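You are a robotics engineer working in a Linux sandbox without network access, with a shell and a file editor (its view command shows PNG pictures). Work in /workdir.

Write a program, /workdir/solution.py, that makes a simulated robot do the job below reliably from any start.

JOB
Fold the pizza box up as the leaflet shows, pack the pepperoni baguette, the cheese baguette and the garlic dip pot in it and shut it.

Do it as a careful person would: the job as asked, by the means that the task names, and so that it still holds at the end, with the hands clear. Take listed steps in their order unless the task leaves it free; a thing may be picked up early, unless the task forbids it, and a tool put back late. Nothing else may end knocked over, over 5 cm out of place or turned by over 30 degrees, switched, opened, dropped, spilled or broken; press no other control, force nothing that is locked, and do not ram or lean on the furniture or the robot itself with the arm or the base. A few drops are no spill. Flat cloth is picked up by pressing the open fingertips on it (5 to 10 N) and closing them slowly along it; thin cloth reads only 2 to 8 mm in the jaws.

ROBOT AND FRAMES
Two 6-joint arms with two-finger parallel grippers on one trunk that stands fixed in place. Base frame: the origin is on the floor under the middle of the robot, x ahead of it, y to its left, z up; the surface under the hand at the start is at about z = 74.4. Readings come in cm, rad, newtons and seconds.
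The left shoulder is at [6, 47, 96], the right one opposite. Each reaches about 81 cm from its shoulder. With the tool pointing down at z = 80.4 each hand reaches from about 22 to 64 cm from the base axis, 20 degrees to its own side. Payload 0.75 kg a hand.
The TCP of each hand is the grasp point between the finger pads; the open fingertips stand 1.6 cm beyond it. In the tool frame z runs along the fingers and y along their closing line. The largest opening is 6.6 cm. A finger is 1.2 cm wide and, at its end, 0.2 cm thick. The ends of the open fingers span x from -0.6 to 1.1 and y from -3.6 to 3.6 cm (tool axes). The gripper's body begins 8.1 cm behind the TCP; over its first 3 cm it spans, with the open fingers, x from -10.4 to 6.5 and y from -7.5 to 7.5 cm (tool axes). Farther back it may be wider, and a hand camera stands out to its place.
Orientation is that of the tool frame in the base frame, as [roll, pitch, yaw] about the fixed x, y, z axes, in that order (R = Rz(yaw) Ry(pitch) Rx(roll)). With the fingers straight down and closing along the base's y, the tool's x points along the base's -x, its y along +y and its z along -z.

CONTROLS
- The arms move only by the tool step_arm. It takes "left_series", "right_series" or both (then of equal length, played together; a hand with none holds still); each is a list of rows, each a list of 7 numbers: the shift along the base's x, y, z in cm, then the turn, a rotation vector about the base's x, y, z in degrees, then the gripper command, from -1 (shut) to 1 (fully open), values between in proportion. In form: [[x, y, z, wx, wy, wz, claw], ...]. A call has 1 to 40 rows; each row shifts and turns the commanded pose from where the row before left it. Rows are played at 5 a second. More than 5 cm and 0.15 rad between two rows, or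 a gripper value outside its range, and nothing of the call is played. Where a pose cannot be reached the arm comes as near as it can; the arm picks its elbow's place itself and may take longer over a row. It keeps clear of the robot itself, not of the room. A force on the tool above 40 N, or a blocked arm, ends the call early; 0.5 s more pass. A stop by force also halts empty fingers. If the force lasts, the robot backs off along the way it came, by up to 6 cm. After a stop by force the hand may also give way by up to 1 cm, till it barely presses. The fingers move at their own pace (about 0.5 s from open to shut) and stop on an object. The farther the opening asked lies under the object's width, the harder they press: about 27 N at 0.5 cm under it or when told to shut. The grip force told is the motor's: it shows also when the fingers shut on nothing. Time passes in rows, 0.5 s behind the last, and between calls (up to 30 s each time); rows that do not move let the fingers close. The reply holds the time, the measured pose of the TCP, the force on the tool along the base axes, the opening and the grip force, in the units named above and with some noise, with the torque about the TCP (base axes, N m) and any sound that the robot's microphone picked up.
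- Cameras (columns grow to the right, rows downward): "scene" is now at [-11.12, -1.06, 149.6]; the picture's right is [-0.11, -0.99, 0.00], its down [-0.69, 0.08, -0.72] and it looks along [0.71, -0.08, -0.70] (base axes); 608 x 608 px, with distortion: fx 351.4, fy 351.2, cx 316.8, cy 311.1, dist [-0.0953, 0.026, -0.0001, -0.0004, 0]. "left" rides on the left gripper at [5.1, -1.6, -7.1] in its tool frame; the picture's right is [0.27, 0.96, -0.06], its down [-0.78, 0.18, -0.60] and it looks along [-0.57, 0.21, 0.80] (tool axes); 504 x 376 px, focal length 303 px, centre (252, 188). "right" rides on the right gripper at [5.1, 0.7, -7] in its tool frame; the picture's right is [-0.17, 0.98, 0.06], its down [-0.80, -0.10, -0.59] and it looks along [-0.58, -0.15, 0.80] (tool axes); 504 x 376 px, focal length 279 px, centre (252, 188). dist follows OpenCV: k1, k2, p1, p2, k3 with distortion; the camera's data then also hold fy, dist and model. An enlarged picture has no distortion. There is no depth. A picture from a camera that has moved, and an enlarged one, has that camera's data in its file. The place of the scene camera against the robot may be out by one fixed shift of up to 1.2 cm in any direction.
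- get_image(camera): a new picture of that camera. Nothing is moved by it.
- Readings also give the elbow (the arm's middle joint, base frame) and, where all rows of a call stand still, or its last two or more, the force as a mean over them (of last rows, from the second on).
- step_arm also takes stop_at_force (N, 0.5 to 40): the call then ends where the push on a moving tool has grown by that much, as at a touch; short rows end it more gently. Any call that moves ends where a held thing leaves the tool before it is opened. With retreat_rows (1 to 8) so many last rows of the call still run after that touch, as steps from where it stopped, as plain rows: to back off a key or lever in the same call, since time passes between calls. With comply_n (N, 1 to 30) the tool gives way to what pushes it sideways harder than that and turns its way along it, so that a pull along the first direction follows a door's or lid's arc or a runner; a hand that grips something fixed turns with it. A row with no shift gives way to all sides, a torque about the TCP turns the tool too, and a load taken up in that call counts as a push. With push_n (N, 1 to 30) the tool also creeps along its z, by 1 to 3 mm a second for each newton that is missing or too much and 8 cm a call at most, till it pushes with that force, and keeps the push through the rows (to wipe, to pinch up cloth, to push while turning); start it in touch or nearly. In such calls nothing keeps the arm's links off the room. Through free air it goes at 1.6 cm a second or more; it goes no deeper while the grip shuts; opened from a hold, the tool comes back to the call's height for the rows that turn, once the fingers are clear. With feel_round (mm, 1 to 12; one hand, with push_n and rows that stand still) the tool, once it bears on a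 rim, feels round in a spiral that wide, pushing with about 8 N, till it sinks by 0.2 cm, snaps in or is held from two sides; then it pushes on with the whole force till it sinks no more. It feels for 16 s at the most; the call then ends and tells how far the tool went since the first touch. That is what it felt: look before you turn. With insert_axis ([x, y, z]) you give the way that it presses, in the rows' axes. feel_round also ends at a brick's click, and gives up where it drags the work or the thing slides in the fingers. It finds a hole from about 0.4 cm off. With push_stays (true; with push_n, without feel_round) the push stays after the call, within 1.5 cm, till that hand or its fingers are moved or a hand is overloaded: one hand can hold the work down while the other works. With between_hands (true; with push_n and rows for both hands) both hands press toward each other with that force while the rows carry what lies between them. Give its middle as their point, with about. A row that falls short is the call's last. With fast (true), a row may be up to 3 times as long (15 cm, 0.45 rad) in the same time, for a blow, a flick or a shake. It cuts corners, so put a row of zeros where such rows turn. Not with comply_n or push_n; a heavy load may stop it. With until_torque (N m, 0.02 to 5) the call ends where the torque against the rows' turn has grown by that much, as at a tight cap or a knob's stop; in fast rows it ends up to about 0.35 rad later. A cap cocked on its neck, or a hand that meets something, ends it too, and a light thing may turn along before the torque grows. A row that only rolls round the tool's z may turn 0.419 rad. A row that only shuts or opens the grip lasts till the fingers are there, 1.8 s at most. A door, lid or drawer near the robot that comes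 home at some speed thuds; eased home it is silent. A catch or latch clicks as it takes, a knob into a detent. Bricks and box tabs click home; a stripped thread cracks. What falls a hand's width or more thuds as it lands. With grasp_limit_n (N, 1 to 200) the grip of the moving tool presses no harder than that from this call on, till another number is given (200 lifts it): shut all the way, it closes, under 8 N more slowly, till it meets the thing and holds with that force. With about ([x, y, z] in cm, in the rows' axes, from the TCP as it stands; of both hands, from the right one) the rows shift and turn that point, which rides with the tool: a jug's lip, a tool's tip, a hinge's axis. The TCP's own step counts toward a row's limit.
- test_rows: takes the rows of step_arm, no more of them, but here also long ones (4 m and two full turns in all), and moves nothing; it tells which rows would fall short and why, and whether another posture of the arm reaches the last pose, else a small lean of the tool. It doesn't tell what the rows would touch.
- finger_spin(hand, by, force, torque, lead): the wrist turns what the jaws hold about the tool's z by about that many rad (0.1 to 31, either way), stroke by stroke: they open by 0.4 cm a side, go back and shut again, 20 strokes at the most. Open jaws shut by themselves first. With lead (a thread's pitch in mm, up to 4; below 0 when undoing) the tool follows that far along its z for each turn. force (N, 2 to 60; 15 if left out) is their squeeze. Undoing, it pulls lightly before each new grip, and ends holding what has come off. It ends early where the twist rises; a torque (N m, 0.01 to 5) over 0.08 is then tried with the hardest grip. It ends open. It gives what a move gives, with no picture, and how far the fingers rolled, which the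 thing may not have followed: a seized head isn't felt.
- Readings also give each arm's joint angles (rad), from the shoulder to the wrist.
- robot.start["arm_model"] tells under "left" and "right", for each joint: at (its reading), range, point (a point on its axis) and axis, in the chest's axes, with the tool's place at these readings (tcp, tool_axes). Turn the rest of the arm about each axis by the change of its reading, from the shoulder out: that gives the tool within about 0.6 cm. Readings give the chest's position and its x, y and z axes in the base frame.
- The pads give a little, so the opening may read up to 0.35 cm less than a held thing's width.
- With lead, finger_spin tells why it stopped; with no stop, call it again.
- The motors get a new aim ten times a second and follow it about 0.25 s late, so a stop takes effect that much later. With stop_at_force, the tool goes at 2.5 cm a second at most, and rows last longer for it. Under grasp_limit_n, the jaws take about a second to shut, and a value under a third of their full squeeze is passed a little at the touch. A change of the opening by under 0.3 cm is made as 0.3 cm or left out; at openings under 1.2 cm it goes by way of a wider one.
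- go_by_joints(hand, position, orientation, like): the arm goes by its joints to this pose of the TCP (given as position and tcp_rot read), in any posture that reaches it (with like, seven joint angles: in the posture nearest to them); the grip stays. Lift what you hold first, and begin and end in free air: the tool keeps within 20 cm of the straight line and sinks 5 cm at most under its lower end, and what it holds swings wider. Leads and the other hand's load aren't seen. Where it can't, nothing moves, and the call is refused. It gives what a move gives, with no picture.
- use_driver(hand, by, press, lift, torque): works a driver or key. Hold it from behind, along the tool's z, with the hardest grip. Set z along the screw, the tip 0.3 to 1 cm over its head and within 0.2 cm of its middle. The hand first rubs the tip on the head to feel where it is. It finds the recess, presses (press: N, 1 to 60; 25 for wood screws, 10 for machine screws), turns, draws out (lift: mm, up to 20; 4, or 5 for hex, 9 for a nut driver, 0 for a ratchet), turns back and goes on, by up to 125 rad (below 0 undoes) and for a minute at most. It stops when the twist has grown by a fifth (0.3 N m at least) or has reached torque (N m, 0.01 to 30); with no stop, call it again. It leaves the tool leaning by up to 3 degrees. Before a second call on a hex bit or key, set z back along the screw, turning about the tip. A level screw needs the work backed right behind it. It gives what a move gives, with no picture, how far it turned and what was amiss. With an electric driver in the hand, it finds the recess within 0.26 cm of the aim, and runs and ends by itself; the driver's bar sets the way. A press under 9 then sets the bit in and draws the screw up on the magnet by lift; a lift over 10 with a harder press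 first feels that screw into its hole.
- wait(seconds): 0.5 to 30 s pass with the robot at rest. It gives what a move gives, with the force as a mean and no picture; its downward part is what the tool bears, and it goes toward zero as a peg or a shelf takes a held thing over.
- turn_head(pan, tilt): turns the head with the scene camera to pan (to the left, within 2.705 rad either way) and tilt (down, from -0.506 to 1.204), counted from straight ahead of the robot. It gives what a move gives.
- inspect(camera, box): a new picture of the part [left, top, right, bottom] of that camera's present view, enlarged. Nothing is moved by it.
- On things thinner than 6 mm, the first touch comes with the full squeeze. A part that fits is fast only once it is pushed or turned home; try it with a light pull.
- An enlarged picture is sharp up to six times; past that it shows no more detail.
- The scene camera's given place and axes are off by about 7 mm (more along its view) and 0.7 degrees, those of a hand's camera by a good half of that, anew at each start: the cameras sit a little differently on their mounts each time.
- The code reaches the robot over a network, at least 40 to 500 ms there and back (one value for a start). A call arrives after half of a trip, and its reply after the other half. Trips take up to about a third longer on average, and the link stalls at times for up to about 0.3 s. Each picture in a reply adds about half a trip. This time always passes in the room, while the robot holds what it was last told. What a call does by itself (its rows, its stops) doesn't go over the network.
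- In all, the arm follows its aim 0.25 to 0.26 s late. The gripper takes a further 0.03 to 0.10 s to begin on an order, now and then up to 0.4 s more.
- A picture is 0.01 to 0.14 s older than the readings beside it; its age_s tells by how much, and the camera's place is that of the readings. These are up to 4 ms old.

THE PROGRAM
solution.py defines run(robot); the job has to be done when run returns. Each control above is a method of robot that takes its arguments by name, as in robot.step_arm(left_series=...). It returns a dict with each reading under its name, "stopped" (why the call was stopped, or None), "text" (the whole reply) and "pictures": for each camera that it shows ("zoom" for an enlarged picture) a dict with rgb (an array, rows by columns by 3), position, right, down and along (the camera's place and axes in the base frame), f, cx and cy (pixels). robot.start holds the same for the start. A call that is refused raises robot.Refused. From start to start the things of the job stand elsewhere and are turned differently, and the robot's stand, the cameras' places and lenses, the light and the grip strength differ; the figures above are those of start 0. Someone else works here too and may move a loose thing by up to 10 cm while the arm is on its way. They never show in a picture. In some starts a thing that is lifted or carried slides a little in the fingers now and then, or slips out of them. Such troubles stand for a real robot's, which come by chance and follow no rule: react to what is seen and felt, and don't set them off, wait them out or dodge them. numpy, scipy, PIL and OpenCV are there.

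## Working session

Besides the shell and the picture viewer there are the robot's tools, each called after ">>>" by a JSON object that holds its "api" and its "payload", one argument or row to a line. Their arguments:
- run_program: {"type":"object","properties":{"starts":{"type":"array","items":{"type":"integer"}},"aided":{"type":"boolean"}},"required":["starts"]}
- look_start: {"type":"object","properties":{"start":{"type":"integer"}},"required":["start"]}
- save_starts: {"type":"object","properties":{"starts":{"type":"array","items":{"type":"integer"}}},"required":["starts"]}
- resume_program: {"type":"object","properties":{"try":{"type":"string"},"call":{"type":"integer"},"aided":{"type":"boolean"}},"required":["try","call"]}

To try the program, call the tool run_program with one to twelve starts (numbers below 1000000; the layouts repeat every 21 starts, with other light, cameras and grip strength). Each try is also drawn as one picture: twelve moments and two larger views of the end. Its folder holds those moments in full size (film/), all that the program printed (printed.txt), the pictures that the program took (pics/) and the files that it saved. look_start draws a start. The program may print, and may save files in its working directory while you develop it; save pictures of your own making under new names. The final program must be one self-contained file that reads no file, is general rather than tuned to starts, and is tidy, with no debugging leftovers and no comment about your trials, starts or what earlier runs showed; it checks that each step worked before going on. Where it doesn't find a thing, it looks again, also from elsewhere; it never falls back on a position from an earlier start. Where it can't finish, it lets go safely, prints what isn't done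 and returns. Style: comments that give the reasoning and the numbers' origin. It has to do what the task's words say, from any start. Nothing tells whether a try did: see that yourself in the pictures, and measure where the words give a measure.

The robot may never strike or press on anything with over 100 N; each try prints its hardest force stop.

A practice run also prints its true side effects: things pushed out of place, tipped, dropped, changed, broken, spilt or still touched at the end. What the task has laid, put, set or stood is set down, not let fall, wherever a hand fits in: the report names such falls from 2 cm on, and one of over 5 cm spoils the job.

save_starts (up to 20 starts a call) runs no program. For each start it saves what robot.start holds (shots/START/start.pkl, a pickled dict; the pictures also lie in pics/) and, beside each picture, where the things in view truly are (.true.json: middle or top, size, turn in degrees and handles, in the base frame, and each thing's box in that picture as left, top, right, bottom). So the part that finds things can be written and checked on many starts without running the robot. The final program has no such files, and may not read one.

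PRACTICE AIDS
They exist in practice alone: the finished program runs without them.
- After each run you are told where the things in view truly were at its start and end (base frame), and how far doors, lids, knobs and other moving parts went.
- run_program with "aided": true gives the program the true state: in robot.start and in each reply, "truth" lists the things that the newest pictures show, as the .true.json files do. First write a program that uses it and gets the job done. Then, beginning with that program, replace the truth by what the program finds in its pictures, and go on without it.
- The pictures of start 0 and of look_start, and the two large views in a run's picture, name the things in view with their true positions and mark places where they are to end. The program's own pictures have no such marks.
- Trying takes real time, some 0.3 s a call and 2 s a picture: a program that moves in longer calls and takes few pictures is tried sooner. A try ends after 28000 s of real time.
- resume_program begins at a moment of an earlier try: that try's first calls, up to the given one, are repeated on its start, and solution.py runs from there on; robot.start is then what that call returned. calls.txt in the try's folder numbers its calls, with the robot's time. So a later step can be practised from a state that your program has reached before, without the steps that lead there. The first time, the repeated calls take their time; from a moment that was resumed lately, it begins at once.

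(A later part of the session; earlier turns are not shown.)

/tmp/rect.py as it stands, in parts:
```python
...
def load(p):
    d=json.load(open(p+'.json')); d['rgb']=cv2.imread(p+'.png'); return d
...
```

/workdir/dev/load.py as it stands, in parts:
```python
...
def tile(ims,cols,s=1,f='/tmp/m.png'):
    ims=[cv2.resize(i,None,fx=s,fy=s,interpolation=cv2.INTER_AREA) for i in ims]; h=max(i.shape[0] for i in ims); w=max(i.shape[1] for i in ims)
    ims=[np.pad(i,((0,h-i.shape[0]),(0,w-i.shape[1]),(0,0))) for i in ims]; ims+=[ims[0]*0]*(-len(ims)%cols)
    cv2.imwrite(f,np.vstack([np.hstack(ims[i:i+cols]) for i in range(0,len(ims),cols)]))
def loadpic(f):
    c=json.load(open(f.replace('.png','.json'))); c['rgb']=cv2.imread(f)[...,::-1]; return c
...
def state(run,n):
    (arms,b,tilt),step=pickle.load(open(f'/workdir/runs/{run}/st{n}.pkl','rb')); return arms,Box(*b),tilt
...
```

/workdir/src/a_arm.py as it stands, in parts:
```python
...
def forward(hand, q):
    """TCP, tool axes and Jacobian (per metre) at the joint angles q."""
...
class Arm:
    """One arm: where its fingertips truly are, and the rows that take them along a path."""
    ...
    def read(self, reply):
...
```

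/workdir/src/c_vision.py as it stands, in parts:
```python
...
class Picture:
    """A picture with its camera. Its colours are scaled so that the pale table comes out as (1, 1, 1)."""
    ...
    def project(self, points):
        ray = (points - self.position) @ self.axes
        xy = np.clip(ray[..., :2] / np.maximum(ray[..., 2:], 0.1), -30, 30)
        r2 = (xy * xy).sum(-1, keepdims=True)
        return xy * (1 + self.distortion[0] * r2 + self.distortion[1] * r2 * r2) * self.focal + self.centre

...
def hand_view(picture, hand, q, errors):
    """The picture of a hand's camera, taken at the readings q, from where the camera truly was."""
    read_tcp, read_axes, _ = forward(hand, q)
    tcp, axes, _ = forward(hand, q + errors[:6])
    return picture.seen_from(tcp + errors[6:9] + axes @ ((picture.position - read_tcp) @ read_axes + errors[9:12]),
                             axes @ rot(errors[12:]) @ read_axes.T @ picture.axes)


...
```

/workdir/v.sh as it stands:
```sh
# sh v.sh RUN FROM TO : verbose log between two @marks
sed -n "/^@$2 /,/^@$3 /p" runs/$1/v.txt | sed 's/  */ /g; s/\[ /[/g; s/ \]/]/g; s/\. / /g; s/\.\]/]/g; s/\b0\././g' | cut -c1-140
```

```bash
cd /workdir && sh v.sh 060_start111 176 233 | cut -c1-150; echo; sh v.sh 060_start109 142 185 | cut -c1-150
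```

```text
@176 t=465 crease_near_side
 chose crease_near_side l [25, 0] 1 strain .0
 179 crease_near_ l [-11.7 3 2] e [-0 .1 -.2] F [0 1 3] w0.0 x=455 y=-118 yaw=-3
 180 crease_near_ l [-11.7 3 .6] e [-0 .1 -.5] F [2 -1 9] w0.0
 press l [-11.71 3.16 .12]
 chose crease_near_side r [] 1 strain .0
 183 crease_near_ r [12.2 -17.3 1.2] e [.1 -0 -.1] F [-11 -1 4] w5.0
 184 crease_near_ r [12.2 -16.8 .6] e [.1 .1 .1] F [-4 -2 5] w5.0
 185 crease_near_ r [12.2 -15.4 .6] e [-.2 -0 -.1] F [-11 -2 5] w5.0
 186 crease_near_ r [12.2 -15.4 .6] e [0 -0 -0] F [2 0 -6] w5.0
 187 crease_near_ r [12.2 -14.3 1.2] e [.2 -.1 .1] F [5 0 -7] w5.0 feR=23
 188 crease_near_ r [12.2 -12.3 2.4] e [.1 -.2 -0] F [3 0 -7] w1.5 feR=38
 189 crease_near_ r [12.2 -11.3 1.3] e [-.2 -0 -.1] F [-12 -5 5] w1.6
 190 crease_near_ r [12.2 -11.3 1.3] e [-.1 .2 -0] F [-1 0 -1] w0.2 feR=50
 191 tip_up r [3.3 -11.3 18] e [.4 -.1 .1] F [14 4 -6] w0.2 sL=32 sR=-7 feR=51 beL=2 bw=10 lid=4 wL=2 x=419 tilt=49
 193 tip_up r [9.7 -11.3 10.5] e [-.2 .1 0] F [-8 -2 2] w0.2 sL=25 sR=-2 feR=49 bw=7 x=445 tilt=25
 195 tip_up r [12.2 -11.3 1.5] e [-.2 .1 -.1] F [-13 -2 4] w0.2 sL=16 sR=2 bw=0 x=458 y=-116 tilt=0
 = [46.9 -10.8] -4 sL=16(16) feR=24(28) p235
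@199 t=526 fold_side -1
 chose fold_side l [40, 10] 1 strain .1
 202 fold_side l [0 4 2] e [0 0 .3] F [-8 6 4] w5.0 feR=28 lid=0
 203 fold_side l [0 4 .6] e [0 .1 -.2] F [-5 4 13] w5.0
 press l [.01 4.1 .38]
 chose push_over r [20] 1 strain .0
 206 push_over r [-15.8 -5.5 1.5] e [0 -.2 0] F [1 1 3] w6.6
 207 push_over r [-14.8 -5.5 .8] e [-.1 .1 -0] F [-7 -5 5] w6.6
 208 push_over r [-10.2 -5.5 3.8] e [1.8 -.5 .3] F [-7 -6 1] w4.0 x=463 y=-113
 209 push_over r [-7.4 -5.5 2.9] e [-.2 -.1 -0] F [-7 -6 3] w3.0
 211 push_over r [-11.5 -5.5 3.8] e [-0 .1 -0] F [8 7 -6] w4.0
 = [47.3 -10.4] -2 sL=16(15) p254
@216 t=602 fold_side -1
 chose fold_side l [40, 10] 1 strain .1
 219 fold_side l [0 4 2] e [.1 .3 .1] F [-11 9 5] w5.0
 220 fold_side l [0 4 .6] e [-0 -0 -.2] F [-10 10 14] w5.0
 press l [-0 4.03 .37]
 chose push_over r [20] 1 strain .0
 223 push_over r [-15.8 -5.5 1.5] e [-.1 -.1 -.1] F [1 0 4] w6.6
 224 push_over r [-14.8 -5.5 .8] e [-.1 .1 -.1] F [-7 -6 5] w6.6
 225 push_over r [-10.2 -5.5 3.8] e [1.8 -.5 .4] F [-7 -5 2] w4.0 x=466 y=-110 yaw=-1
 226 push_over r [-7.4 -5.5 2.9] e [-.2 0 -.1] F [-8 -5 3] w3.0
 228 push_over r [-11.5 -5.5 3.8] e [0 -.1 -0] F [8 7 -7] w4.0
 = [47.6 -10.1] -1 sL=16(15) p272
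@233 t=678 fold_side -1

@142 t=349 crease_near_side
 chose crease_near_side l [25, 0] 1 strain .0
 145 crease_near_ l [-11.7 3 2] e [.4 .1 .1] F [-4 7 4] w0.0 feR=10
 146 crease_near_ l [-11.7 3 .6] e [.2 -.1 .1] F [-5 14 16] w0.0
 press l [-11.53 2.9 .74]
 chose crease_near_side r [] 1 strain .0
 149 crease_near_ r [12.2 -17.3 1.2] e [-.1 0 0] F [-13 -1 5] w5.0
 150 crease_near_ r [12.2 -16.8 .6] e [.1 -.2 -0] F [-12 -2 5] w5.0
 151 crease_near_ r [12.2 -15.4 .6] e [.1 0 -.1] F [-12 -2 5] w5.0
 152 crease_near_ r [12.2 -14.3 1.2] e [.1 -.2 .1] F [3 -1 -8] w5.0 feR=24
 153 crease_near_ r [12.2 -14.3 1.2] e [.2 -0 0] F [-12 -3 3] w5.0
 154 crease_near_ r [12.2 -12.3 2.4] e [0 -0 -0] F [11 0 -8] w1.5 feR=39
 155 crease_near_ r [12.2 -11.3 1.3] e [-.3 -.2 -.2] F [-11 -4 4] w1.5
 156 crease_near_ r [12.2 -11.3 1.3] e [-.1 .1 .1] F [-15 -4 4] w1.5 feR=41
 157 crease_near_ r [12.2 -11.3 1.3] e [-0 .1 .1] F [2 0 0] w0.2 feR=50
 158 tip_up r [3.3 -11.3 18] e [.4 -0 -.3] F [15 3 -8] w0.2 sL=48 sR=-9 bw=18 lid=6 wL=5 x=378 y=-103 tilt=49
 160 tip_up r [9.7 -11.3 10.5] e [-.3 0 .4] F [-10 -2 1] w0.2 sL=26 sR=-5 bw=8 lid=1 wL=3 x=403 y=-101 tilt=26
 162 tip_up r [12.2 -11.3 1.5] e [-.1 0 -0] F [-12 -2 4] w0.2 sL=24 sR=1 bw=3 x=416 y=-98 tilt=1
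 = [41.5 -10] 1 sL=25(24) feR=26(27) p198
@166 t=406 fold_side -1
 chose fold_side l [40, 0] 1 strain .0
 169 fold_side l [0 4 2] e [.3 .4 -.3] F [-10 10 5] w5.0 feR=27 lid=-2
 170 fold_side l [0 4 .6] e [-0 -.1 .2] F [-7 10 16] w5.0
 press l [-.06 3.93 .83]
 chose push_over r [20] 1 strain .0
 173 push_over r [-15.8 -5.5 1.5] e [-.2 -0 -0] F [1 0 4] w6.6
 174 push_over r [-14.8 -5.5 .8] e [-0 0 -.1] F [-7 -4 4] w6.6
 175 push_over r [-10.2 -5.5 3.8] e [.3 .1 0] F [-15 -5 0] w4.1 sL=94
 176 push_over r [-8.6 -5.5 3.7] e [.1 .1 0] F [-15 -5 2] w3.1 sL=114 x=418
 177 push_over r [-7.5 -5.5 3] e [0 .1 .2] F [-14 -5 5] w3.1 sL=133 beL=-2
 178 push_over r [-7.3 -5.5 2.8] e [0 .1 .2] F [-13 -6 10] w3.1 sL=138 feL=-5 beL=-5
 180 push_over r [-11.5 -5.5 3.8] e [.7 0 .5] F [9 6 -5] w4.0 sL=83 feL=-1 beL=-1
 = [41.6 -9.8] 2 sL=82(82) p219
@185 t=480 flatten_ear
```

```bash
cd /workdir && sh v.sh 060_start110 555 591 | cut -c1-150; echo; sh v.sh 060_start109 535 557 | cut -c1-150; sh v.sh 060_start109 476 496 | cut -c1-150
```

```text
@555 t=1363 fold_flap
 chose fold_flap l [] 1 strain .0
 558 fold_flap l [0 41.7 1.5] e [.1 .2 0] F [-9 3 6] w6.0 in=97 tilt=0
 559 fold_flap l [0 38.5 .6] e [-.1 -0 -0] F [-8 4 7] w6.0
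 chose fold_flap r [45, 0] -1 strain .0
 561 fold_flap r [0 25 2] e [.1 -.3 -.1] F [-8 -8 5] w3.1 bw=12 lid=-2 tilt=6
 562 fold_flap r [0 25 .6] e [.2 -0 .2] F [-5 -5 14] w3.1 lid=0 flap=14 y=-214 tilt=12
 press r [.2 25 .79]
 564 fold_flap l [0 35.7 3.2] e [-.8 -1.8 .8] F [1 0 4] w3.0 flap=52
 565 fold_flap l [0 34.9 3.1] e [-.2 0 -.5] F [-10 7 3] w3.0
 566 fold_flap l [0 34.2 2.8] e [-.1 .3 -.3] F [-11 8 2] w3.0
 568 fold_flap l [0 37.7 2.5] e [.3 -.4 .5] F [12 -8 -7] w3.0
 = [45.5 -20.2] 2 bw=11(12) flap=52(51) p615
@573 t=1405 fold_flap
 chose fold_flap l [] 1 strain .0
 576 fold_flap l [0 41.7 1.5] e [.1 .1 .1] F [-8 4 6] w6.0 lid=-2 y=-216 tilt=0
 577 fold_flap l [0 38.5 .6] e [-0 -0 -0] F [-8 6 6] w6.0 y=-227
 chose fold_flap r [45, 0] -1 strain .0
 579 fold_flap r [0 25 2] e [.6 0 .6] F [-6 -7 9] w3.1 lid=8 flap=68 x=448 y=-225 tilt=10
 580 fold_flap r [0 25 .6] e [.2 -0 .2] F [0 -1 16] w3.0 lid=-0 flap=51 y=-230
 press r [.16 25.01 .77]
 582 fold_flap l [0 35.7 3.2] e [-.9 -1.7 .8] F [1 -2 3] w3.0
 583 fold_flap l [0 34.9 3.1] e [-.4 0 -.4] F [-10 8 3] w3.0
 584 fold_flap l [0 34.2 2.8] e [0 .3 -.4] F [-9 8 3] w3.0
 586 fold_flap l [0 37.7 2.5] e [-0 -.1 0] F [12 -8 -7] w3.0 flap=39
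 = [45.7 -21.7] 2 bw=9(11) flap=43(39) p633
@591 t=1447 fold_flap

@535 t=1385 fold_flap
 chose fold_flap l [] 1 strain .0
 538 fold_flap l [0 41.7 1.5] e [.2 -.1 .1] F [-9 1 4] w6.0 in=96 tilt=0
 539 fold_flap l [0 38.5 .6] e [0 .3 -.1] F [-9 2 6] w6.0 bw=13 lid=-2 y=-168
 540 fold_flap l [0 38.5 .6] e [-0 -.1 -.1] F [-1 1 -3] w6.0
 chose fold_flap r [45, 10] -1 strain .0
 542 fold_flap r [0 25 2] e [-.1 -.1 .2] F [-10 -10 6] w3.0 tilt=5
 543 fold_flap r [0 25 .6] e [.2 .2 .3] F [-2 -3 14] w3.0 lid=0 flap=14 y=-164 tilt=12
 press r [.15 25.12 .88]
 545 fold_flap l [0 35.7 3.2] e [-.3 -.9 .3] F [0 3 3] w3.0 flap=103
 546 fold_flap l [0 34.9 3.1] e [-.4 -.4 -0] F [-11 8 4] w3.0 flap=110
 547 fold_flap l [0 34.2 2.8] e [0 .6 -.4] F [-10 9 6] w3.0
 549 fold_flap l [0 37.7 2.5] e [.4 -.1 .4] F [7 -3 -2] w3.0 flap=64
 = [43.9 -16.9] -2 bw=11(12) flap=67(64) p597
@553 STEP pack
@557 t=1430 drag_box 42,-9,0
@476 t=1241 fold_wing -1
 chose fold_wing r [45, 10] -1 strain .0
 479 fold_wing r [0 24 2] e [-0 -.2 0] F [-8 -10 6] w2.9 tilt=0
 480 fold_wing r [0 24 .6] e [.2 .1 .2] F [-7 -8 16] w2.9 bw=2 tilt=2
 press r [.23 24.02 .82]
 chose push_over l [36] -1 strain .0
 483 push_over l [-14.6 30 1.3] e [-0 -.1 .2] F [-3 2 4] w6.6
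 484 push_over l [-13.5 30 .8] e [-.1 .1 -.1] F [-8 4 5] w6.6
 485 push_over l [-9.7 30 3] e [-.5 -.5 .2] F [-14 3 -2] w4.1 wL=59 x=441 y=-159 yaw=-1 tilt=0
 486 push_over l [-9.2 30 3.2] e [1 -.1 .3] F [4 -9 -6] w3.1 wL=91
 487 push_over l [-7.5 30 2.4] e [-.5 .1 -.2] F [-16 3 7] w3.1 wL=93
 488 push_over l [-7.1 30 1.8] e [-.9 -.1 -.2] F [-19 10 14] w3.2 wL=97
 489 push_over l [-6.9 30 1.5] e [-.7 -.3 -.3] F [-25 11 15] w3.2
 491 push_over l [-10.8 30 3.1] e [1.5 .6 .9] F [7 -4 -7] w4.0 wL=69
 = [43.7 -16.4] -2 bw=0(1) wL=58(55) p539
@496 t=1288 fold_wing -1
```

```bash
cd /workdir && cat src/a_arm.py | sed -n 1,200p; for r in 059_start2 059_start14 060_start106 060_start109 060_start110 060_start111; do echo $r; awk '/chose/{c=$2;f=$(NF-2)} /press/{gsub(/[\[\]]/,"");printf "%s:%s%s=%.1f ",substr(c,1,1) substr(c,index(c,"_")+1,2),$2,(f>0?"+":"-"),$NF}' runs/$r/v.txt; echo; done
```

```text
import copy
from collections import namedtuple
from contextlib import suppress
from functools import partial
from itertools import product

import cv2
import numpy as np
from scipy.spatial.distance import cdist
from scipy.spatial.transform import Rotation

HANDS = ("left", "right")
X, Y, Z = np.eye(3)


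class Failed(Exception):
    """A step of the job could not be done."""


class Retry(Exception):
    """This go at a step has gone amiss; let go, look and begin it again."""


def rot(vector):
    """Matrix of a rotation vector (rad)."""
    return cv2.Rodrigues(np.asarray(vector, float))[0]


def turn(axis, degrees):
    return rot(np.radians(degrees) * np.asarray(axis, float))


def rotvec(matrix):
    return Rotation.from_matrix(matrix).as_rotvec()


def unit(vector):
    return np.asarray(vector, float) / np.linalg.norm(vector)


# ------------------------------------------------------------------ the arms

# Lengths (cm) and the upper arm's crank (rad), from robot.start["arm_model"].
SHOULDER = {"left": np.array([6.0, 47.0, 96.0]), "right": np.array([6.0, -47.0, 96.0])}
UPPER_ARM, CRANK, FOREARM, HAND = 30.585, 0.196, 30.0, 19.97
LOWER_LIMIT = np.array([-3.05, -1.81, 0.03, -3.05, -1.83, -3.05])
UPPER_LIMIT = np.array([3.05, 1.22, 3.10, 3.05, 2.19, 3.05])
# All poses below are those of the point midway between the fingertips. This is
# its place in the tool frame, as the hand cameras see the fingers' ends.
TIP = np.array([0.2, 0.0, 1.52])
OPEN = 6.6
# The soft joints' stiffness (N m/rad), from the lag between command and reading.
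STIFFNESS = np.array([65.0, 180.0, 182.0, 24.0, 78.0, 10.0])


def friction_limits(q):
    """Motor torques (N m) that turn the joints back and on; the shoulder's grow with its load."""
    load = max(np.sin(q[1] + CRANK), 0)
    return (-np.array([0.2, 1.63 + 2.65 * load, 1.4, 0.09, 0.3, 0.04]),
            np.array([0.2, 0.82 + 1.3 * load, 1.2, 0.09, 0.3, 0.04]))


def forward(hand, q):
    """TCP, tool axes and Jacobian (per metre) at the joint angles q."""
    waist = rot(q[0] * Z)
    elbow = SHOULDER[hand] + waist @ rot((q[1] + CRANK) * Y)[:, 2] * UPPER_ARM
    fore = waist @ rot((q[1] + q[2]) * Y)
    wrist = elbow + fore[:, 2] * FOREARM
    rolled = fore @ rot(q[3] * Z)
    axes = rolled @ rot(q[4] * Y) @ rot(q[5] * Z)
    tcp = wrist + axes[:, 2] * HAND
    joint_axes = np.array([Z, waist[:, 1], waist[:, 1], fore[:, 2], rolled[:, 1], axes[:, 2]])
    levers = tcp - np.array([SHOULDER[hand], SHOULDER[hand], elbow, wrist, wrist, wrist])
    return tcp, axes, np.vstack([np.cross(joint_axes, levers / 100).T, joint_axes.T])


def inverse(hand, tcp, axes):
    """Joint angles with the elbow up; beyond its reach the arm comes out straight."""
    wrist = tcp - axes[:, 2] * HAND - SHOULDER[hand]
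    cosine = (wrist @ wrist - UPPER_ARM ** 2 - FOREARM ** 2) / (2 * UPPER_ARM * FOREARM)
    bend = np.arccos(np.clip(cosine, -1, 1))
    waist = np.arctan2(wrist[1], wrist[0])
    upper = np.arctan2(np.hypot(*wrist[:2]), wrist[2]) - np.arctan2(
        FOREARM * np.sin(bend), UPPER_ARM + FOREARM * np.cos(bend))
    m = (rot(waist * Z) @ rot((upper + bend) * Y)).T @ axes
    return np.array([waist, upper - CRANK, bend + CRANK, np.arctan2(m[1, 2], m[0, 2]),
                     np.arccos(np.clip(m[2, 2], -1, 1)), np.arctan2(m[2, 1], -m[2, 0])])


class Arm:
    """One arm: where its fingertips truly are, and the rows that take them along a path."""

    def __init__(self, name):
        self.name = name
        # True less read: six joint angles, the arm's place, the camera's place and turn on its bracket.
        self.errors = np.zeros(15)
        self.flip = 1                   # -1 while the hand works turned half round its fingers' axis
        self.width = OPEN               # the opening last asked for
        self.push = np.zeros(3)         # the force last asked for
        self.friction = np.zeros(6)
        self.aim = self.command = None

    def read(self, reply):
        self.tcp = np.array(reply[self.name + "_position"])
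        self.axes = Rotation.from_euler("xyz", reply[self.name + "_tcp_rot"]).as_matrix()
        self.q = inverse(self.name, self.tcp, self.axes)
        self.opening = reply[self.name + "_grip_width"]
        self.force = np.array(reply[self.name + "_contact_force"])
        self.moment = np.array(reply[self.name + "_ft_torque"])
        # The force reading is the torque of the first three motors, carried to the wrist.
        jacobian = forward(self.name, self.q)[2]
        at_wrist = jacobian[:3, :3].T - np.cross(jacobian[3:, :3].T, self.axes[:, 2] * HAND / 100)
        self.torque = -at_wrist @ self.force

    def pose(self):
        """True place of the fingertips' middle, and the true tool axes."""
        tcp, axes, _ = forward(self.name, self.q + self.errors[:6])
        return tcp + self.errors[6:9] + axes @ TIP, axes

    def joints(self, tip, axes):
        """The readings at which the fingertips truly have this pose."""
        return inverse(self.name, tip - axes @ TIP - self.errors[6:9], axes) - self.errors[:6]

    def command_for(self, q, torque):
        """The pose to command so that the joints rest at q while they exert this torque."""
        return forward(self.name, q + torque / STIFFNESS)[:2]

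    def carry_on(self):
        """Plan on from the measured pose, keeping up whatever force holds the hand there."""
        self.aim = self.pose()
        self.command = self.command_for(self.q, self.friction + forward(self.name, self.q)[2][:3].T @ self.push)

    def relax(self):
        """Plan on from the measured pose, and let the next row take the force off."""
        self.aim = self.pose()
        torque = np.r_[self.torque, self.friction[3:]]
        # The waist has next to no friction: what it reads unloaded is noise (0.3 N m).
        torque[0] *= abs(torque[0]) > 0.8
        self.command = self.command_for(self.q, torque)
        self.friction = np.clip(torque, *friction_limits(self.q))
        self.push = np.zeros(3)

    def rows(self, samples):
        """Rows for step_arm. Each joint is led by its friction and by the force asked for."""
        rows, before = [], self.joints(*self.aim)
        for tip, axes, width, push in samples:
            q = self.joints(tip, axes)
            # A joint that has to move 2 mrad (1 mm at the hand) gets the whole lead.
            low, high = friction_limits(q)
            self.friction = np.clip(self.friction + (q - before) / 0.002 * (high - low), low, high)
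            command = self.command_for(q, self.friction + forward(self.name, q)[2][:3].T @ push)
            row = np.r_[command[0] - self.command[0], np.degrees(rotvec(command[1] @ self.command[1].T))]
            # step_arm takes 5 cm and 8.6 degrees to a row.
            parts = int(np.ceil(max(np.linalg.norm(row[:3]) / 4.9, np.linalg.norm(row[3:]) / 8.5, 1)))
            rows += [[*(row / parts).tolist(), float(np.clip(2 * width / OPEN - 1, -1, 1))]] * parts
            self.aim, self.command, self.width, self.push, before = (tip, axes), command, width, push, q
        return rows


class Path:
    """The way of one hand, one sample to a row: fingertips, axes, opening, force exerted."""

    def __init__(self, arm):
        self.arm = arm
        self.tip, self.axes = arm.aim
        self.width, self.push = arm.width, arm.push
        self.samples = []

    def to(self, tip=None, axes=None, width=None, push=None, step=2.5, rows=1):
        """Go straight on, by at most `step` cm and 0.12 rad a row."""
        tip = self.tip if tip is None else np.asarray(tip, float)
        axes = self.axes if axes is None else axes
        width = self.width if width is None else width
        push = self.push if push is None else np.asarray(push, float)
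        spin = rotvec(axes @ self.axes.T)
        count = int(np.ceil(max(rows, np.linalg.norm(tip - self.tip) / step, np.linalg.norm(spin) / 0.12)))
        for t in np.arange(1, count + 1) / count:
            self.samples.append((self.tip + t * (tip - self.tip), rot(t * spin) @ self.axes,
                                 self.width + t * (width - self.width), self.push + t * (push - self.push)))
        self.tip, self.axes, self.width, self.push = tip, axes, width, push
        return self

    def swing(self, tip, axes, width=None):
        """Go straight on in free air, rolling the wrist the way that stays within its range."""
        first, last = self.arm.joints(self.tip, self.axes), self.arm.joints(tip, axes)
        roll = last[5] - first[5]
        start, start_axes = self.tip, self.axes
        lean = rotvec(axes @ rot(-roll * Z) @ start_axes.T)
        count = int(np.ceil(max(1, np.linalg.norm(tip - start) / 3, (abs(roll) + np.linalg.norm(lean)) / 0.118)))
        for t in np.arange(1, count + 1) / count:
            self.to(start + t * (tip - start), rot(t * lean) @ start_axes @ rot(t * roll * Z), width, step=3.1)
        return self
059_start2
rea:r+=0.5 cne:l+=0.7 fsi:l+=0.8 fea:r+=0.5 dbo:r+=0.4 dbo:l+=0.6 cfa:r-=0.5 fsi:l+=0.8 fea:l+=0.8 fea:l+=0.8 fea:r+=0.6 fea:r+=0.6 ssi:l+=0.8 ssi:l+=0.8 dbo:r+=0.4 dbo:l+=0.6 cfr:r+=0.5 cto:l+=0.9 rfr:l+=0.9 cwi:l+=0.6 cwi:l+=0.6 dbo:l+=0.7 dbo:l+=0.6 fwi:r-=0.8 dbo:l+=0.6 cwi:l+=0.6 fwi:r-=0.8 cba:l+=0.8 dbo:l+=0.8 ffl:r-=0.8 dbo:l+=0.7 psi:r+=3.0 
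059_start14
rea:l-=0.3 dbo:l-=0.5 dbo:r-=0.6 dbo:l-=0.5 dbo:r+=0.7 cne:r+=0.9 fsi:r+=0.9 fea:l-=0.4 cfa:l-=0.4 fsi:r+=1.0 fea:r+=0.9 fea:r+=0.9 fea:l+=0.5 fea:l+=0.5 ssi:r+=1.0 cfr:l+=0.5 cto:r+=1.0 rfr:r+=1.0 cwi:r+=0.6 dbo:r+=0.7 fwi:l-=0.8 dbo:r+=0.8 cwi:r+=0.8 fwi:l-=0.8 cba:r+=0.9 ffl:l-=0.8 dbo:r+=1.0 psi:l+=3.0 
060_start106
rea:r+=0.5 dbo:r+=0.3 dbo:l+=0.4 dbo:r+=0.3 dbo:l+=0.6 cne:l+=0.6 fsi:l+=0.8 fea:r+=0.5 cfa:r-=0.5 fsi:l+=0.8 fea:l+=0.7 fea:l+=0.7 fea:r+=0.4 fea:r+=0.4 ssi:l+=0.8 ssi:l+=0.8 cfr:r+=0.4 cto:l+=0.8 rfr:l+=0.8 cwi:l+=0.6 fwi:r-=0.5 dbo:l+=0.6 cwi:l+=0.5 fwi:r-=0.6 cba:l+=0.8 ffl:r-=0.6 dbo:l+=0.7 
060_start109
dbo:r-=0.5 dbo:l+=0.7 rea:r-=0.6 cne:l+=0.7 fsi:l+=0.8 fea:r+=0.6 cfa:r-=0.7 fsi:l+=0.8 fea:l+=0.8 fea:l+=0.8 fea:r+=0.6 fea:r+=0.6 ssi:l+=0.8 cfr:r+=0.6 cto:l+=0.9 rfr:l+=0.9 cwi:l+=0.5 fwi:r-=0.8 dbo:l+=0.6 cwi:l+=0.7 fwi:r-=0.8 fwi:r-=0.8 cba:l+=0.8 ffl:r-=0.9 dbo:l+=0.8 psi:r+=3.0 
060_start110
rea:r-=0.4 rea:r-=0.4 dbo:r-=0.5 dbo:l+=0.5 cne:l+=0.5 dbo:r-=0.5 dbo:l+=0.5 fsi:l+=0.7 fsi:l+=0.7 fea:r-=0.6 cfa:r-=0.5 fsi:l+=0.7 fea:l+=0.6 fea:l+=0.6 fea:r+=0.5 fea:r+=0.5 ssi:l+=0.7 cfr:r+=0.5 cto:l+=0.7 rfr:l+=0.7 cwi:l+=0.5 dbo:l+=0.5 fwi:r-=0.8 dbo:l+=0.5 cwi:l+=0.5 fwi:r-=0.8 fwi:r-=0.8 cba:l+=0.6 ffl:r-=0.8 ffl:r-=0.8 ffl:r-=0.8 ffl:r-=0.8 
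060_start111
dbo:r+=0.4 dbo:l+=0.3 rea:r-=0.4 rea:r-=0.4 dbo:r-=0.4 dbo:l+=0.3 cne:l+=0.1 fsi:l+=0.4 fsi:l+=0.4 fsi:l+=0.4 fsi:l+=0.4 
```

```bash
cd /workdir && for r in 059_start2 059_start14 060_start106 060_start109 060_start110 060_start111; do echo $r; grep "^cal" runs/$r/log.txt; done; sed -n 1,235p src/c_vision.py
```

```text
059_start2
cal left 7 0.97 [-0.7  0.6 -0.6  1.5 -2.5 -1.2] [-1.2  1.   1.3  0.1  0.3 -0. ]
cal right 7 0.99 [ 0.2 -0.   0.4 -1.3  0.2  1. ] [-0.2  1.2  1.3 -0.3 -0.1  0. ]
059_start14
cal left 7 1.00 [-0.4  0.5 -0.1  0.8  1.4  0.3] [-0.1 -0.1  0.6 -0.   0.2  0.1]
cal right 7 0.99 [-0.   0.4  0.  -1.3 -1.5  1.4] [-1.7  0.2  0.9 -0.   0.3  0.1]
060_start106
cal left 7 0.84 [-0.1 -0.2 -0.1 -1.3  1.  -1.4] [ 1.6  0.  -0.2 -0.5  0.3  0.5]
cal right 7 0.92 [-2.2 -0.3 -0.8  4.6 -0.2 -2.1] [-0.1  0.1 -0.6  0.1  0.1 -0.1]
060_start109
cal left 7 1.00 [-0.6  0.6 -0.4  2.5 -0.6 -0.4] [-0.5 -0.5  1.  -0.1  0.7  0.7]
cal right 7 1.00 [-0.3  0.  -0.7  1.2 -1.   1.3] [-0.9 -0.3  0.5  0.2 -0.2 -1.4]
cal left 14 0.99 [-0.6  0.6 -0.3  2.5 -0.6 -0.3] [-0.5 -0.5  1.  -0.1  0.7  0.7]
cal right 14 0.99 [-0.4 -0.  -0.5  1.2 -1.1  1.2] [-0.9 -0.3  0.6  0.1 -0.2 -1.4]
060_start110
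cal left 7 0.99 [ 0.8 -0.  -0.2 -2.8 -0.2  2.5] [ 0.7  1.5  0.3  0.3 -0.1 -0.4]
cal right 7 1.00 [-0.8 -0.1  0.1  2.9  1.9  2.2] [ 1.6  1.1  0.3  0.  -0.  -0.1]
060_start111
cal left 7 0.99 [ 0.1  0.3 -0.7 -0.5  0.3 -0.1] [ 0.7  0.7  0.1 -0.8  0.3  0.5]
cal right 7 1.00 [-0.7  0.1 -0.5  3.2  1.7  3.7] [ 1.5  0.6  0.1 -0.1 -0.1 -0.3]
cal left 14 0.97 [ 0.2  0.1 -0.5 -0.5  0.3  0. ] [ 0.7  0.6  0.  -0.8  0.3  0.5]
cal right 14 0.97 [-0.7  0.3 -0.7  3.2  1.8  3.7] [ 1.5  0.5  0.2 -0.1 -0.  -0.3]


# -------------------------------------------------------------- the pictures

# Tint is red less blue, over the light. Card has 0.3 to 0.45; the table has none, even in shadow.
CARD_TINT = 0.17


class Picture:
    """A picture with its camera. Its colours are scaled so that the pale table comes out as (1, 1, 1)."""

    def __init__(self, data):
        self.position = np.array(data["position"], float)
        self.axes = np.array([data["right"], data["down"], data["along"]], float).T
        self.focal = np.array([data["f"], data.get("fy", data["f"])])
        self.centre = np.array([data["cx"], data["cy"]]) - 0.5
        self.distortion = data.get("dist", (0, 0))[:2]
        rgb = cv2.GaussianBlur(np.asarray(data["rgb"], np.float32), (0, 0), 0.8) + 1
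        # Card, food and the black arms all have less blue in them than the table.
        self.rgb = rgb / np.median(rgb[rgb[..., 2] >= np.percentile(rgb[..., 2], 85)], axis=0)
        self.light = self.rgb.mean(2)
        self.warmth = self.rgb[..., 0] - self.rgb[..., 2]

    def seen_from(self, position, axes):
        other = copy.copy(self)
        other.position, other.axes = position, axes
        return other

    def project(self, points):
        ray = (points - self.position) @ self.axes
        xy = np.clip(ray[..., :2] / np.maximum(ray[..., 2:], 0.1), -30, 30)
        r2 = (xy * xy).sum(-1, keepdims=True)
        return xy * (1 + self.distortion[0] * r2 + self.distortion[1] * r2 * r2) * self.focal + self.centre

    def silhouette(self, box):
        mask = np.zeros(self.light.shape, np.uint8)
        for corners in box.corners():
            cv2.fillConvexPoly(mask, cv2.convexHull(np.round(self.project(corners) * 8).astype(np.int32)), 1, shift=3)
        return mask

    def outline(self, box):
        """The rim samples that stand against the table: numbers, outer face (+-1), pixels, outward normals."""
        points, outward, normal = box.rim()
        pixels = self.project(points)
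        along = self.project(points + 0.05 * np.cross(outward, normal)) - pixels
        across = np.c_[along[:, 1], -along[:, 0]] / (np.linalg.norm(along, axis=1, keepdims=True) + 1e-9)
        across *= np.sign(((self.project(points + 0.05 * outward) - pixels) * across).sum(1, keepdims=True))
        face = np.sign(((self.project(points + 0.05 * normal) - pixels) * across).sum(1, keepdims=True))
        pixels = self.project(points + face * normal * CARD / 2)
        beyond = pixels[:, None] + np.array([2.5, 5, 8])[:, None] * across[:, None]
        free = np.flatnonzero(~sample(self.silhouette(box), beyond, outside=1).any(1))
        return free, face[free], pixels[free], across[free]

    def card_edges(self, pixels, across, radius):
        """How far out along each normal warm card gives way to grey table, and where it does at all."""
        steps = np.arange(-radius - 4, radius + 4.1, 0.5)
        lines = pixels[:, None] + steps[:, None] * across[:, None]
        light, warmth = sample(self.light, lines), sample(self.warmth, lines)
        tint = warmth / (light + 0.05)
        # The black arms have at most a third of the light of the table.
        border = (tint[:, :-16] > CARD_TINT) & (tint[:, 16:] < 0.6 * tint[:, :-16]) & (light[:, 16:] > 0.42)
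        drop = border * np.maximum(warmth[:, 7:-9] - warmth[:, 9:-7] + light[:, 9:-7] - light[:, 7:-9], 0)
        # The edge is the middle of the steepest drop.
        near_peak = drop ** 2 * (abs(np.arange(drop.shape[1]) - drop.argmax(1)[:, None]) <= 3) + 1e-12
        return near_peak @ steps[8:-8] / near_peak.sum(1), drop.max(1) > 0.04


def sample(image, pixels, outside=0):
    """An image's values at a grid of pixels."""
    if not pixels.size:
        return np.zeros(pixels.shape[:2], image.dtype)
    pixels = pixels.astype(np.float32)
    return cv2.remap(image, pixels[..., 0], pixels[..., 1], cv2.INTER_LINEAR, borderValue=outside)


def align(views, sigma, radii, more=lambda x: []):
    """Find the unknowns x (expected within sigma of 0) that lay the box's outline on the card's edges.

    views(x) lists (picture, box) pairs; more(x) gives further errors in pixels. The edges are
    sought within each of the radii (px) in turn. Returns x and the share of the outline that fits.
    """
    sigma = np.asarray(sigma, float)
    x = np.zeros(len(sigma))
    for radius in radii:
        matches, expected = [], 0
        for picture, box in views(x):
            numbers, face, pixels, across = picture.outline(box)
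            out, found = picture.card_edges(pixels, across, radius)
            matches.append((numbers[found], face[found], across[found], ((pixels * across).sum(1) + out)[found]))
            expected += (sample(picture.light, (pixels + 4 * across)[None]) > 0.42).sum()

        def errors(x):
            parts = []
            for (picture, box), (numbers, face, across, target) in zip(views(x), matches):
                points, _, normal = box.rim()
                pixels = picture.project(points[numbers] + face * normal[numbers] * CARD / 2)
                parts.append((pixels * across).sum(1) - target)
            return np.concatenate(parts + [more(x)])

        error = errors(x)
        slopes = np.array([errors(x + 1e-3 * change) - error for change in np.diag(sigma)]).T / 1e-3
        step = np.zeros(len(x))
        # Reweighted least squares. Neighbouring samples err alike, so each counts as good to 2 px only.
        for scale in np.geomspace(radius, max(radius / 8, 1), 6):
            weighted = slopes.T / (1 + ((error + slopes @ step) / scale) ** 2) / 2 ** 2
            step = -np.linalg.solve(weighted @ slopes + np.eye(len(x)), weighted @ error + x / sigma)
        x = x + step * sigma
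    return x, (abs(error + slopes @ step) < 2).sum() / max(expected, 1)


class Plan:
    """A grid of square cells on a level plane, for looking at the table from above."""

    def __init__(self, z, low=(5, -85), high=(90, 75), cell=0.5):
        self.low, self.cell = np.array(low, float), cell
        xs, ys = (np.arange(a, b, cell) for a, b in zip(low, high))
        self.points = np.dstack([*np.meshgrid(xs, ys), np.full((len(ys), len(xs)), z)])

    def view(self, picture):
        return sample(picture.rgb, picture.project(self.points))

    def cells(self, points):
        return (np.asarray(points)[..., :2] - self.low) / self.cell

    def depth(self, mask):
        """How far (cm) each cell lies inside a mask; negative outside it."""
        return self.cell * (cv2.distanceTransform(mask, cv2.DIST_L2, 5) - cv2.distanceTransform(1 - mask, cv2.DIST_L2, 5))

    def disc(self, radius):
        return cv2.getStructuringElement(cv2.MORPH_ELLIPSE, (2 * round(radius / self.cell) + 1,) * 2)


def search(picture, box, yaws, reach):
    """The box shifted (by up to `reach`) and turned to where its silhouette best covers card."""
    plan = Plan(box.origin[2], box.origin[:2] - 50, box.origin[:2] + 50)
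    rgb = plan.view(picture)
    tint = (rgb[..., 0] - rgb[..., 2]) / (rgb.mean(2) + 0.05)
    # Card counts for, bare table against, and what is dark (arms, deck, floor) not at all.
    card = ((tint > CARD_TINT) & (tint < 0.8)).astype(np.float32) - ((tint < 0.12) & (rgb.mean(2) > 0.55))
    margin = int(reach / plan.cell)
    card = np.pad(card, margin)
    pixels, best = picture.project(plan.points), (-np.inf, None)
    for yaw in yaws:
        inside = sample(picture.silhouette(box.moved(yaw=yaw)), pixels)
        pattern = 2 * inside.astype(np.float32) - cv2.dilate(inside, plan.disc(2.5))
        _, score, _, at = cv2.minMaxLoc(cv2.matchTemplate(card, pattern, cv2.TM_CCORR))
        if score > best[0]:
            best = score, box.moved(np.r_[(np.array(at) - margin) * plan.cell, 0], yaw)
    return best[1]


def fit_blank(picture, box, radii):
    """Fit the flat blank's place, the table's height and the camera's tilt, which its known size gives."""
    def views(x):
        return [(picture.seen_from(picture.position, rot([x[4], x[5], 0]) @ picture.axes), box.moved(x[:3], x[3]))]

    x, fit = align(views, [3, 3, 2, 5, 0.012, 0.012], radii)
    return fit, views(x)[0][1], rot([x[4], x[5], 0])


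def find_blank(picture):
    """The flat blank, whichever way round it lies, and the share of its outline that fits."""
    guesses = (search(picture, Box((42, 0, 74.4), 0, lid_side), range(-90, 90, 3), 40) for lid_side in (1, -1))
    return max((fit_blank(picture, guess, (8, 5, 3, 3))[:2] for guess in guesses), key=lambda found: found[0])


def fit_box(picture, box, radii):
    """Fit the box's place, and within a few degrees its folds, to its outline against the table."""
    def views(x):
        return [(picture, box.moved((*x[:2], 0), x[2], {name: box.angles[name] + change
                                                        for name, change in zip(CREASES, x[3:])}))]

    # Only back wall and lid together are long enough for their outline to tell their fold.
    x, fit = align(views, [2, 2, 5] + [{"back wall": 6, "lid": 0.1}.get(name, 0.7) for name in CREASES], radii)
    return fit, views(x)[0][1]


def likeliest(picture, boxes):
    """Of several guesses at the folds, the one that the picture bears out best.

    Its silhouette has to cover card and leave the table free, and those of its cut
    edges that face the camera have to lie on the dark lines that the flutes make.
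    """
    tint = picture.warmth / (picture.light + 0.05)
    card = (tint > CARD_TINT).astype(np.float32) * (picture.light > 0.25) - (tint < 0.12) * (picture.light > 0.42)
    around = cv2.morphologyEx(picture.light, cv2.MORPH_CLOSE, np.ones((7, 7)))
    lines = cv2.GaussianBlur(np.minimum((1 - picture.light / around) / 0.12, 1), (0, 0), 1.2)
    # A line has to stand out from the card's grain. Along the table every edge casts one, which says nothing.
    within = cv2.erode(cv2.morphologyEx((card > 0).astype(np.uint8), cv2.MORPH_CLOSE, np.ones((7, 7))), np.ones((9, 9)))
    lines = (lines - 1.4 * np.median(lines[within > 0])) * within
    pixel_area = (np.linalg.norm(boxes[0].origin - picture.position) / picture.focal[0]) ** 2

    def score(box):
        points, outward, _ = box.rim()
        facing = np.clip(outward @ unit(picture.position - box.origin), 0, 0.6) * RIM_CUT
        on_lines = sample(lines, picture.project(points)[None])[0] @ facing
        return 2 * on_lines + pixel_area * card[picture.silhouette(box) > 0].sum()

    return max(boxes, key=score)


def hand_view(picture, hand, q, errors):
    """The picture of a hand's camera, taken at the readings q, from where the camera truly was."""
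    read_tcp, read_axes, _ = forward(hand, q)
    tcp, axes, _ = forward(hand, q + errors[:6])
    return picture.seen_from(tcp + errors[6:9] + axes @ ((picture.position - read_tcp) @ read_axes + errors[9:12]),
                             axes @ rot(errors[12:]) @ read_axes.T @ picture.axes)


def calibrate(hand, shots):
    """An arm's errors, from pictures of the flat blank; shots lists (picture, joint readings, blank)."""
    def in_tool_frame(errors):
        picture, q, _ = shots[0]
        tcp, axes, _ = forward(hand, q)
        picture = hand_view(picture, hand, q, np.r_[np.zeros(9), errors[9:]])
        return picture.seen_from((picture.position - tcp) @ axes, axes.T @ picture.axes)

    # The fingers are what stays dark in all pictures. How far their ends reach
    # in five directions each ties the camera to the fingertips.
    light = np.percentile([picture.light for picture, _, _ in shots], 75, axis=0)
    camera, ends = in_tool_frame(np.zeros(15)), []
    for s in (-1, 1):
        corners = np.array([(x, s * y, 1.55) for x in (-0.2, 0.6) for y in (3.3, 3.45)])
        pixel = camera.project(corners).mean(0)
        ahead = pixel - camera.project(corners + (0, 0.2 * s, -1)).mean(0)
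        left, top = np.maximum(pixel.astype(int) - 45, 0)
        window = light[top:top + 90, left:left + 90]
        dark = (window < np.percentile(window, (8, 70)).mean()).astype(np.uint8)
        finger = np.argwhere(cv2.morphologyEx(dark, cv2.MORPH_OPEN, np.ones((2, 2))))[:, ::-1] + (left, top)
        for angle in np.arctan2(ahead[1], ahead[0]) + np.radians([-50, -25, 0, 25, 50]):
            direction = np.array([np.cos(angle), np.sin(angle)])
            ends.append((corners, direction, (finger @ direction).max(initial=-1e3) + 0.3))

    def fingertips(errors):
        camera = in_tool_frame(errors)
```

```bash
cd /workdir && sed -n 235,315p src/c_vision.py; ls runs/060_start111 | head -30 | tr '\n' ' '; ls runs/060_start111/pics | head -24 | tr '\n' ' '; head -c 600 runs/060_start111/calls.txt; cat dev/load.py; cat runs/060_start111/pics/000_left.json | head -c 900
```

```text
        camera = in_tool_frame(errors)
        return [(camera.project(corners) @ direction).max() - seen for corners, direction, seen in ends]

    # Expected: the first joints within a degree and the wrist's within three; the scene
    # camera's own error as a shift; the camera on its bracket as the robot's data say.
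    sigma = [0.015] * 3 + [0.05] * 3 + [1.5] * 3 + [0.4] * 3 + [0.008] * 3
    return align(lambda errors: [(hand_view(picture, hand, q, errors), box) for picture, q, box in shots],
                 sigma, (45, 45, 30, 20, 12, 6, 4, 3), fingertips)


class Table:
    """How much room there is on the table round the box."""

    def __init__(self, picture, box):
        self.plan = plan = Plan(box.origin[2])
        rgb = plan.view(picture)
        light = rgb.mean(2)
        covered = cv2.dilate(sample(picture.silhouette(box), picture.project(plan.points)), plan.disc(1.5)) > 0
        # The table is pale, grey and smooth; the floor is dim, greenish and speckled; the white leaflet has an outline.
        bare = ((light > 0.5) & (np.ptp(rgb, axis=2) < 0.12 * light) & ((rgb[..., 1] < 1.025 * light) | (light > 0.85))
                & (cv2.morphologyEx(light, cv2.MORPH_GRADIENT, np.ones((3, 3))) < 0.09 * light))
        parts = cv2.connectedComponents(cv2.morphologyEx((bare | covered).astype(np.uint8), cv2.MORPH_OPEN, plan.disc(2)))[1]
        free = parts == np.median(parts[covered])
        wide = cv2.morphologyEx((free & ~covered).astype(np.uint8), cv2.MORPH_OPEN, plan.disc(2))
        top = np.zeros(light.shape, np.uint8)
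        cv2.fillConvexPoly(top, cv2.convexHull(np.argwhere(wide.T)), 1)
        # The smallest thing is 4.5 cm across. What is grey and less than 9 cm across is a shadow.
        patches = cv2.morphologyEx(top * ~free, cv2.MORPH_OPEN, plan.disc(1.5))
        coloured = ((np.ptp(rgb, axis=2) > 0.2 * light) & (light > 0.3)).astype(np.uint8)
        telling = (cv2.erode(patches * coloured, plan.disc(0.5)) | cv2.erode(patches, plan.disc(4.5))) > 0
        numbers = cv2.connectedComponents(patches)[1]
        self.room = -plan.depth(np.isin(numbers, numbers[telling]).astype(np.uint8))
        # The smooth part ends 0.7 cm short of the edge.
        self.inside = plan.depth(top) + 0.7

    def at(self, points):
        """How far the points are from the nearest thing, and how far inside the table's edge."""
        cells = self.plan.cells(points).reshape(1, -1, 2)
        return sample(self.room, cells)[0], sample(self.inside, cells, outside=-20)[0]


PEPPERONI, CHEESE, POT = "pepperoni baguette", "cheese baguette", "garlic dip pot"
# A thing in the box frame: its middle, its length's turn from y, its width, and how red or green it is.
Food = namedtuple("Food", "centre yaw width colour")


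def find_food(pictures, box, name):
    """All that has the colour and size of a baguette, or of the pot's green lid, within the arms' reach."""
    plan = Plan(box.origin[2] + (2.3 if name == POT else 1.6), (15, -75), (85, 65), 0.15)
    red, green, blue = np.max([plan.view(picture) for picture in pictures], 0).transpose(2, 0, 1)
    light = (red + green + blue) / 3 + 0.05
    if name == POT:
        # The lid is glossy: under a highlight only a trace of its green is left.
        colour = (green - np.maximum(red, blue)) / light
        mask, lengths = colour > 0.04, (3, 7.5)
    else:
        # This is 0.3 for cheese and 0.8 for pepperoni.
        colour = np.clip((red - green) / np.maximum(red - blue, 0.1), 0, 1)
        mask, lengths = (red - blue > 0.55 * light) & (light > 0.25), (9, 17)
    # Filling the outline takes in toppings and print; wearing it down by 1 cm parts neighbours that touch.
    filled = np.zeros(mask.shape, np.uint8)
    closed = cv2.morphologyEx(mask.astype(np.uint8), cv2.MORPH_CLOSE, plan.disc(0.2))
    for outline in cv2.findContours(closed, cv2.RETR_EXTERNAL, cv2.CHAIN_APPROX_NONE)[0]:
        cv2.fillPoly(filled, [cv2.convexHull(outline) if name == POT else outline], 1)
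    count, cores = cv2.connectedComponents(cv2.erode(filled, plan.disc(1)))
    found = []
    for number in range(1, count):
        patch = cv2.dilate((cores == number).astype(np.uint8), plan.disc(1)) > 0
        points = box.local(plan.points[patch])[:, :2]
        spread, axes = np.linalg.eigh(np.cov(points.T))
        width, length = np.ptp(points @ axes, axis=0)
        # Toppings and print set food apart from a bottle of one colour.
        low, high = np.percentile(colour[cores == number], (15, 80))
        if 3 < width < 7 and lengths[0] < length < lengths[1] and high > 1.15 * low:
            yaw = np.degrees(np.arctan2(axes[1, 1], axes[0, 1])) % 180 - 90
            found.append(Food(points.mean(0), yaw, width, high))
    return found
calls.txt film film.png log.txt pics printed.txt solution.py st0.pkl st122.pkl st123.pkl st141.pkl st160.pkl st176.pkl st199.pkl st216.pkl st233.pkl st251.pkl st4.pkl st55.pkl v.txt 000_left.json 000_left.png 000_right.json 000_right.png 000_scene.json 000_scene.png 004_scene.json 004_scene.png 005_zoom.json 005_zoom.png 006_zoom.json 006_zoom.png 007_zoom.json 007_zoom.png 011_left.json 011_left.png 017_left.json 017_left.png 021_left.json 021_left.png 025_left.json 025_left.png 029_left.json 029_left.png 1 6.4 s step_arm
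2 7.9 s turn_head
3 8.3 s get_image
4 9.4 s inspect
5 10.1 s inspect
6 10.7 s inspect
7 17.5 s step_arm
8 18.9 s wait
9 19.4 s get_image
10 28.6 s step_arm
11 32.5 s step_arm
12 34.0 s wait
13 34.4 s get_image
14 38.8 s step_arm
15 40.2 s wait
16 40.7 s get_image
17 45.3 s step_arm
18 46.7 s wait
19 47.1 s get_image
20 56.0 s step_arm
21 57.4 s wait
22 57.9 s get_image
23 64.3 s step_arm
24 65.7 s wait
25 66.1 s get_image
26 73.5 s step_arm
27 75.0 s wait
28 75.4 s get_image
29 79.6 s step_arm
30 80.0 s inspect
31 87.4 s step_arm
32 88.8 s wait
33 89.3 s get_image
34 98.5 s stimport glob,pickle,json,sys,time
for f in sorted(glob.glob('/workdir/src/*.py')): exec(compile(open(f).read(),f,'exec'))
np.set_printoptions(precision=2,suppress=True,linewidth=200)
def draw(p,box,raw=None):
    im=np.ascontiguousarray(np.clip(p.rgb[...,::-1]*200,0,255).astype('u1'))
    n,f,u,a=p.outline(box); o,ok=p.card_edges(u,a,4)
    for q,k,d in zip(u,ok,o): cv2.circle(im,tuple(q.round().astype(int)),1,(0,255,0) if k and abs(d)<2 else (0,0,255),-1)
    return im
def tile(ims,cols,s=1,f='/tmp/m.png'):
    ims=[cv2.resize(i,None,fx=s,fy=s,interpolation=cv2.INTER_AREA) for i in ims]; h=max(i.shape[0] for i in ims); w=max(i.shape[1] for i in ims)
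    ims=[np.pad(i,((0,h-i.shape[0]),(0,w-i.shape[1]),(0,0))) for i in ims]; ims+=[ims[0]*0]*(-len(ims)%cols)
    cv2.imwrite(f,np.vstack([np.hstack(ims[i:i+cols]) for i in range(0,len(ims),cols)]))
def loadpic(f):
    c=json.load(open(f.replace('.png','.json'))); c['rgb']=cv2.imread(f)[...,::-1]; return c
SH={'sL':'near side','sR':'far side','feL':'near front ear','feR':'far front ear','beL':'near back ear','beR':'far back ear','fw':'front wall','top':'top strip','in':'inner wall','bw':'back wall','lid':'lid','wL':'near wing','wR':'far wing','flap':'flap'}
def state(run,n):
    (arms,b,tilt),step=pickle.load(open(f'/workdir/runs/{run}/st{n}.pkl','rb')); return arms,Box(*b),tilt
def spic(run,name,tilt):
    p=Picture(loadpic(f'/workdir/runs/{run}/pics/{name}.png')); return p.seen_from(p.position,tilt@p.axes)
{"position": [23.53, -1.08, 111.99], "right": [-0.2986, 0.954, -0.0261], "down": [0.7621, 0.2549, 0.5952], "along": [0.5744, 0.1578, -0.8032], "f": 276.1, "cx": 252.0, "cy": 188.0, "age_s": 0.029}
```

```bash
cd /workdir && cat > dev/tips.py <<'E'
# overlay of fingertips with the calibrated mount; needs shots/START (save_starts)
exec(open('/workdir/dev/load.py').read())
ims=[]
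for run in sys.argv[1:]:
    st=run.split('start')[1]; s=pickle.load(open(f'/workdir/shots/{st}/start.pkl','rb'))
    n=sorted(int(f.split('/st')[-1][:-4]) for f in glob.glob(f'/workdir/runs/{run}/st*.pkl'))[2]
    arms,_,_=state(run,n)
    for a in arms:
        h=a['name']; A=Arm(h); A.read(s); p=Picture(s['pictures'][h]); tcp,ax,_=forward(h,A.q)
        P=[Picture(loadpic(f)) for f in sorted(glob.glob(f'/workdir/runs/{run}/pics/*_{h}.png'))[1:8]]
        L=np.percentile([q.light for q in P],75,axis=0)
        for sg in (-1,1):
            C=np.array([(x,sg*y,1.55) for x,y in ((-.2,3.3),(.6,3.3),(.6,3.45),(-.2,3.45))]); U=[]
            for e in (np.zeros(15),a['errors']):
                v=hand_view(p,h,A.q,np.r_[np.zeros(9),e[9:]]); U.append(v.project(tcp+C@ax.T))
            l,t=np.maximum(U[0].mean(0).astype(int)-45,0); im=cv2.resize(np.clip(L[t:t+90,l:l+90]*220,0,255).astype('u1'),None,fx=3,fy=3); im=cv2.cvtColor(im,cv2.COLOR_GRAY2BGR)
            for u,c in zip(U,((0,0,255),(0,255,0))): cv2.polylines(im,[((u-(l,t)+.5)*3).astype('i4')],True,c)
            ims.append(im)
tile(ims,4)
E
```

```text
(no output)
```

>>> {"api": "save_starts", "payload": {
  "starts": [106,109,111]
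}}

```text
shots/106: start.pkl, pics/000_scene.true.json, pics/000_right.true.json, pics/000_left.true.json
shots/109: start.pkl, pics/000_scene.true.json, pics/000_right.true.json, pics/000_left.true.json
shots/111: start.pkl, pics/000_scene.true.json, pics/000_right.true.json, pics/000_left.true.json
```

```bash
cd /workdir && python3 dev/tips.py 060_start106 060_start109 060_start111
```

```text
(no output)
```

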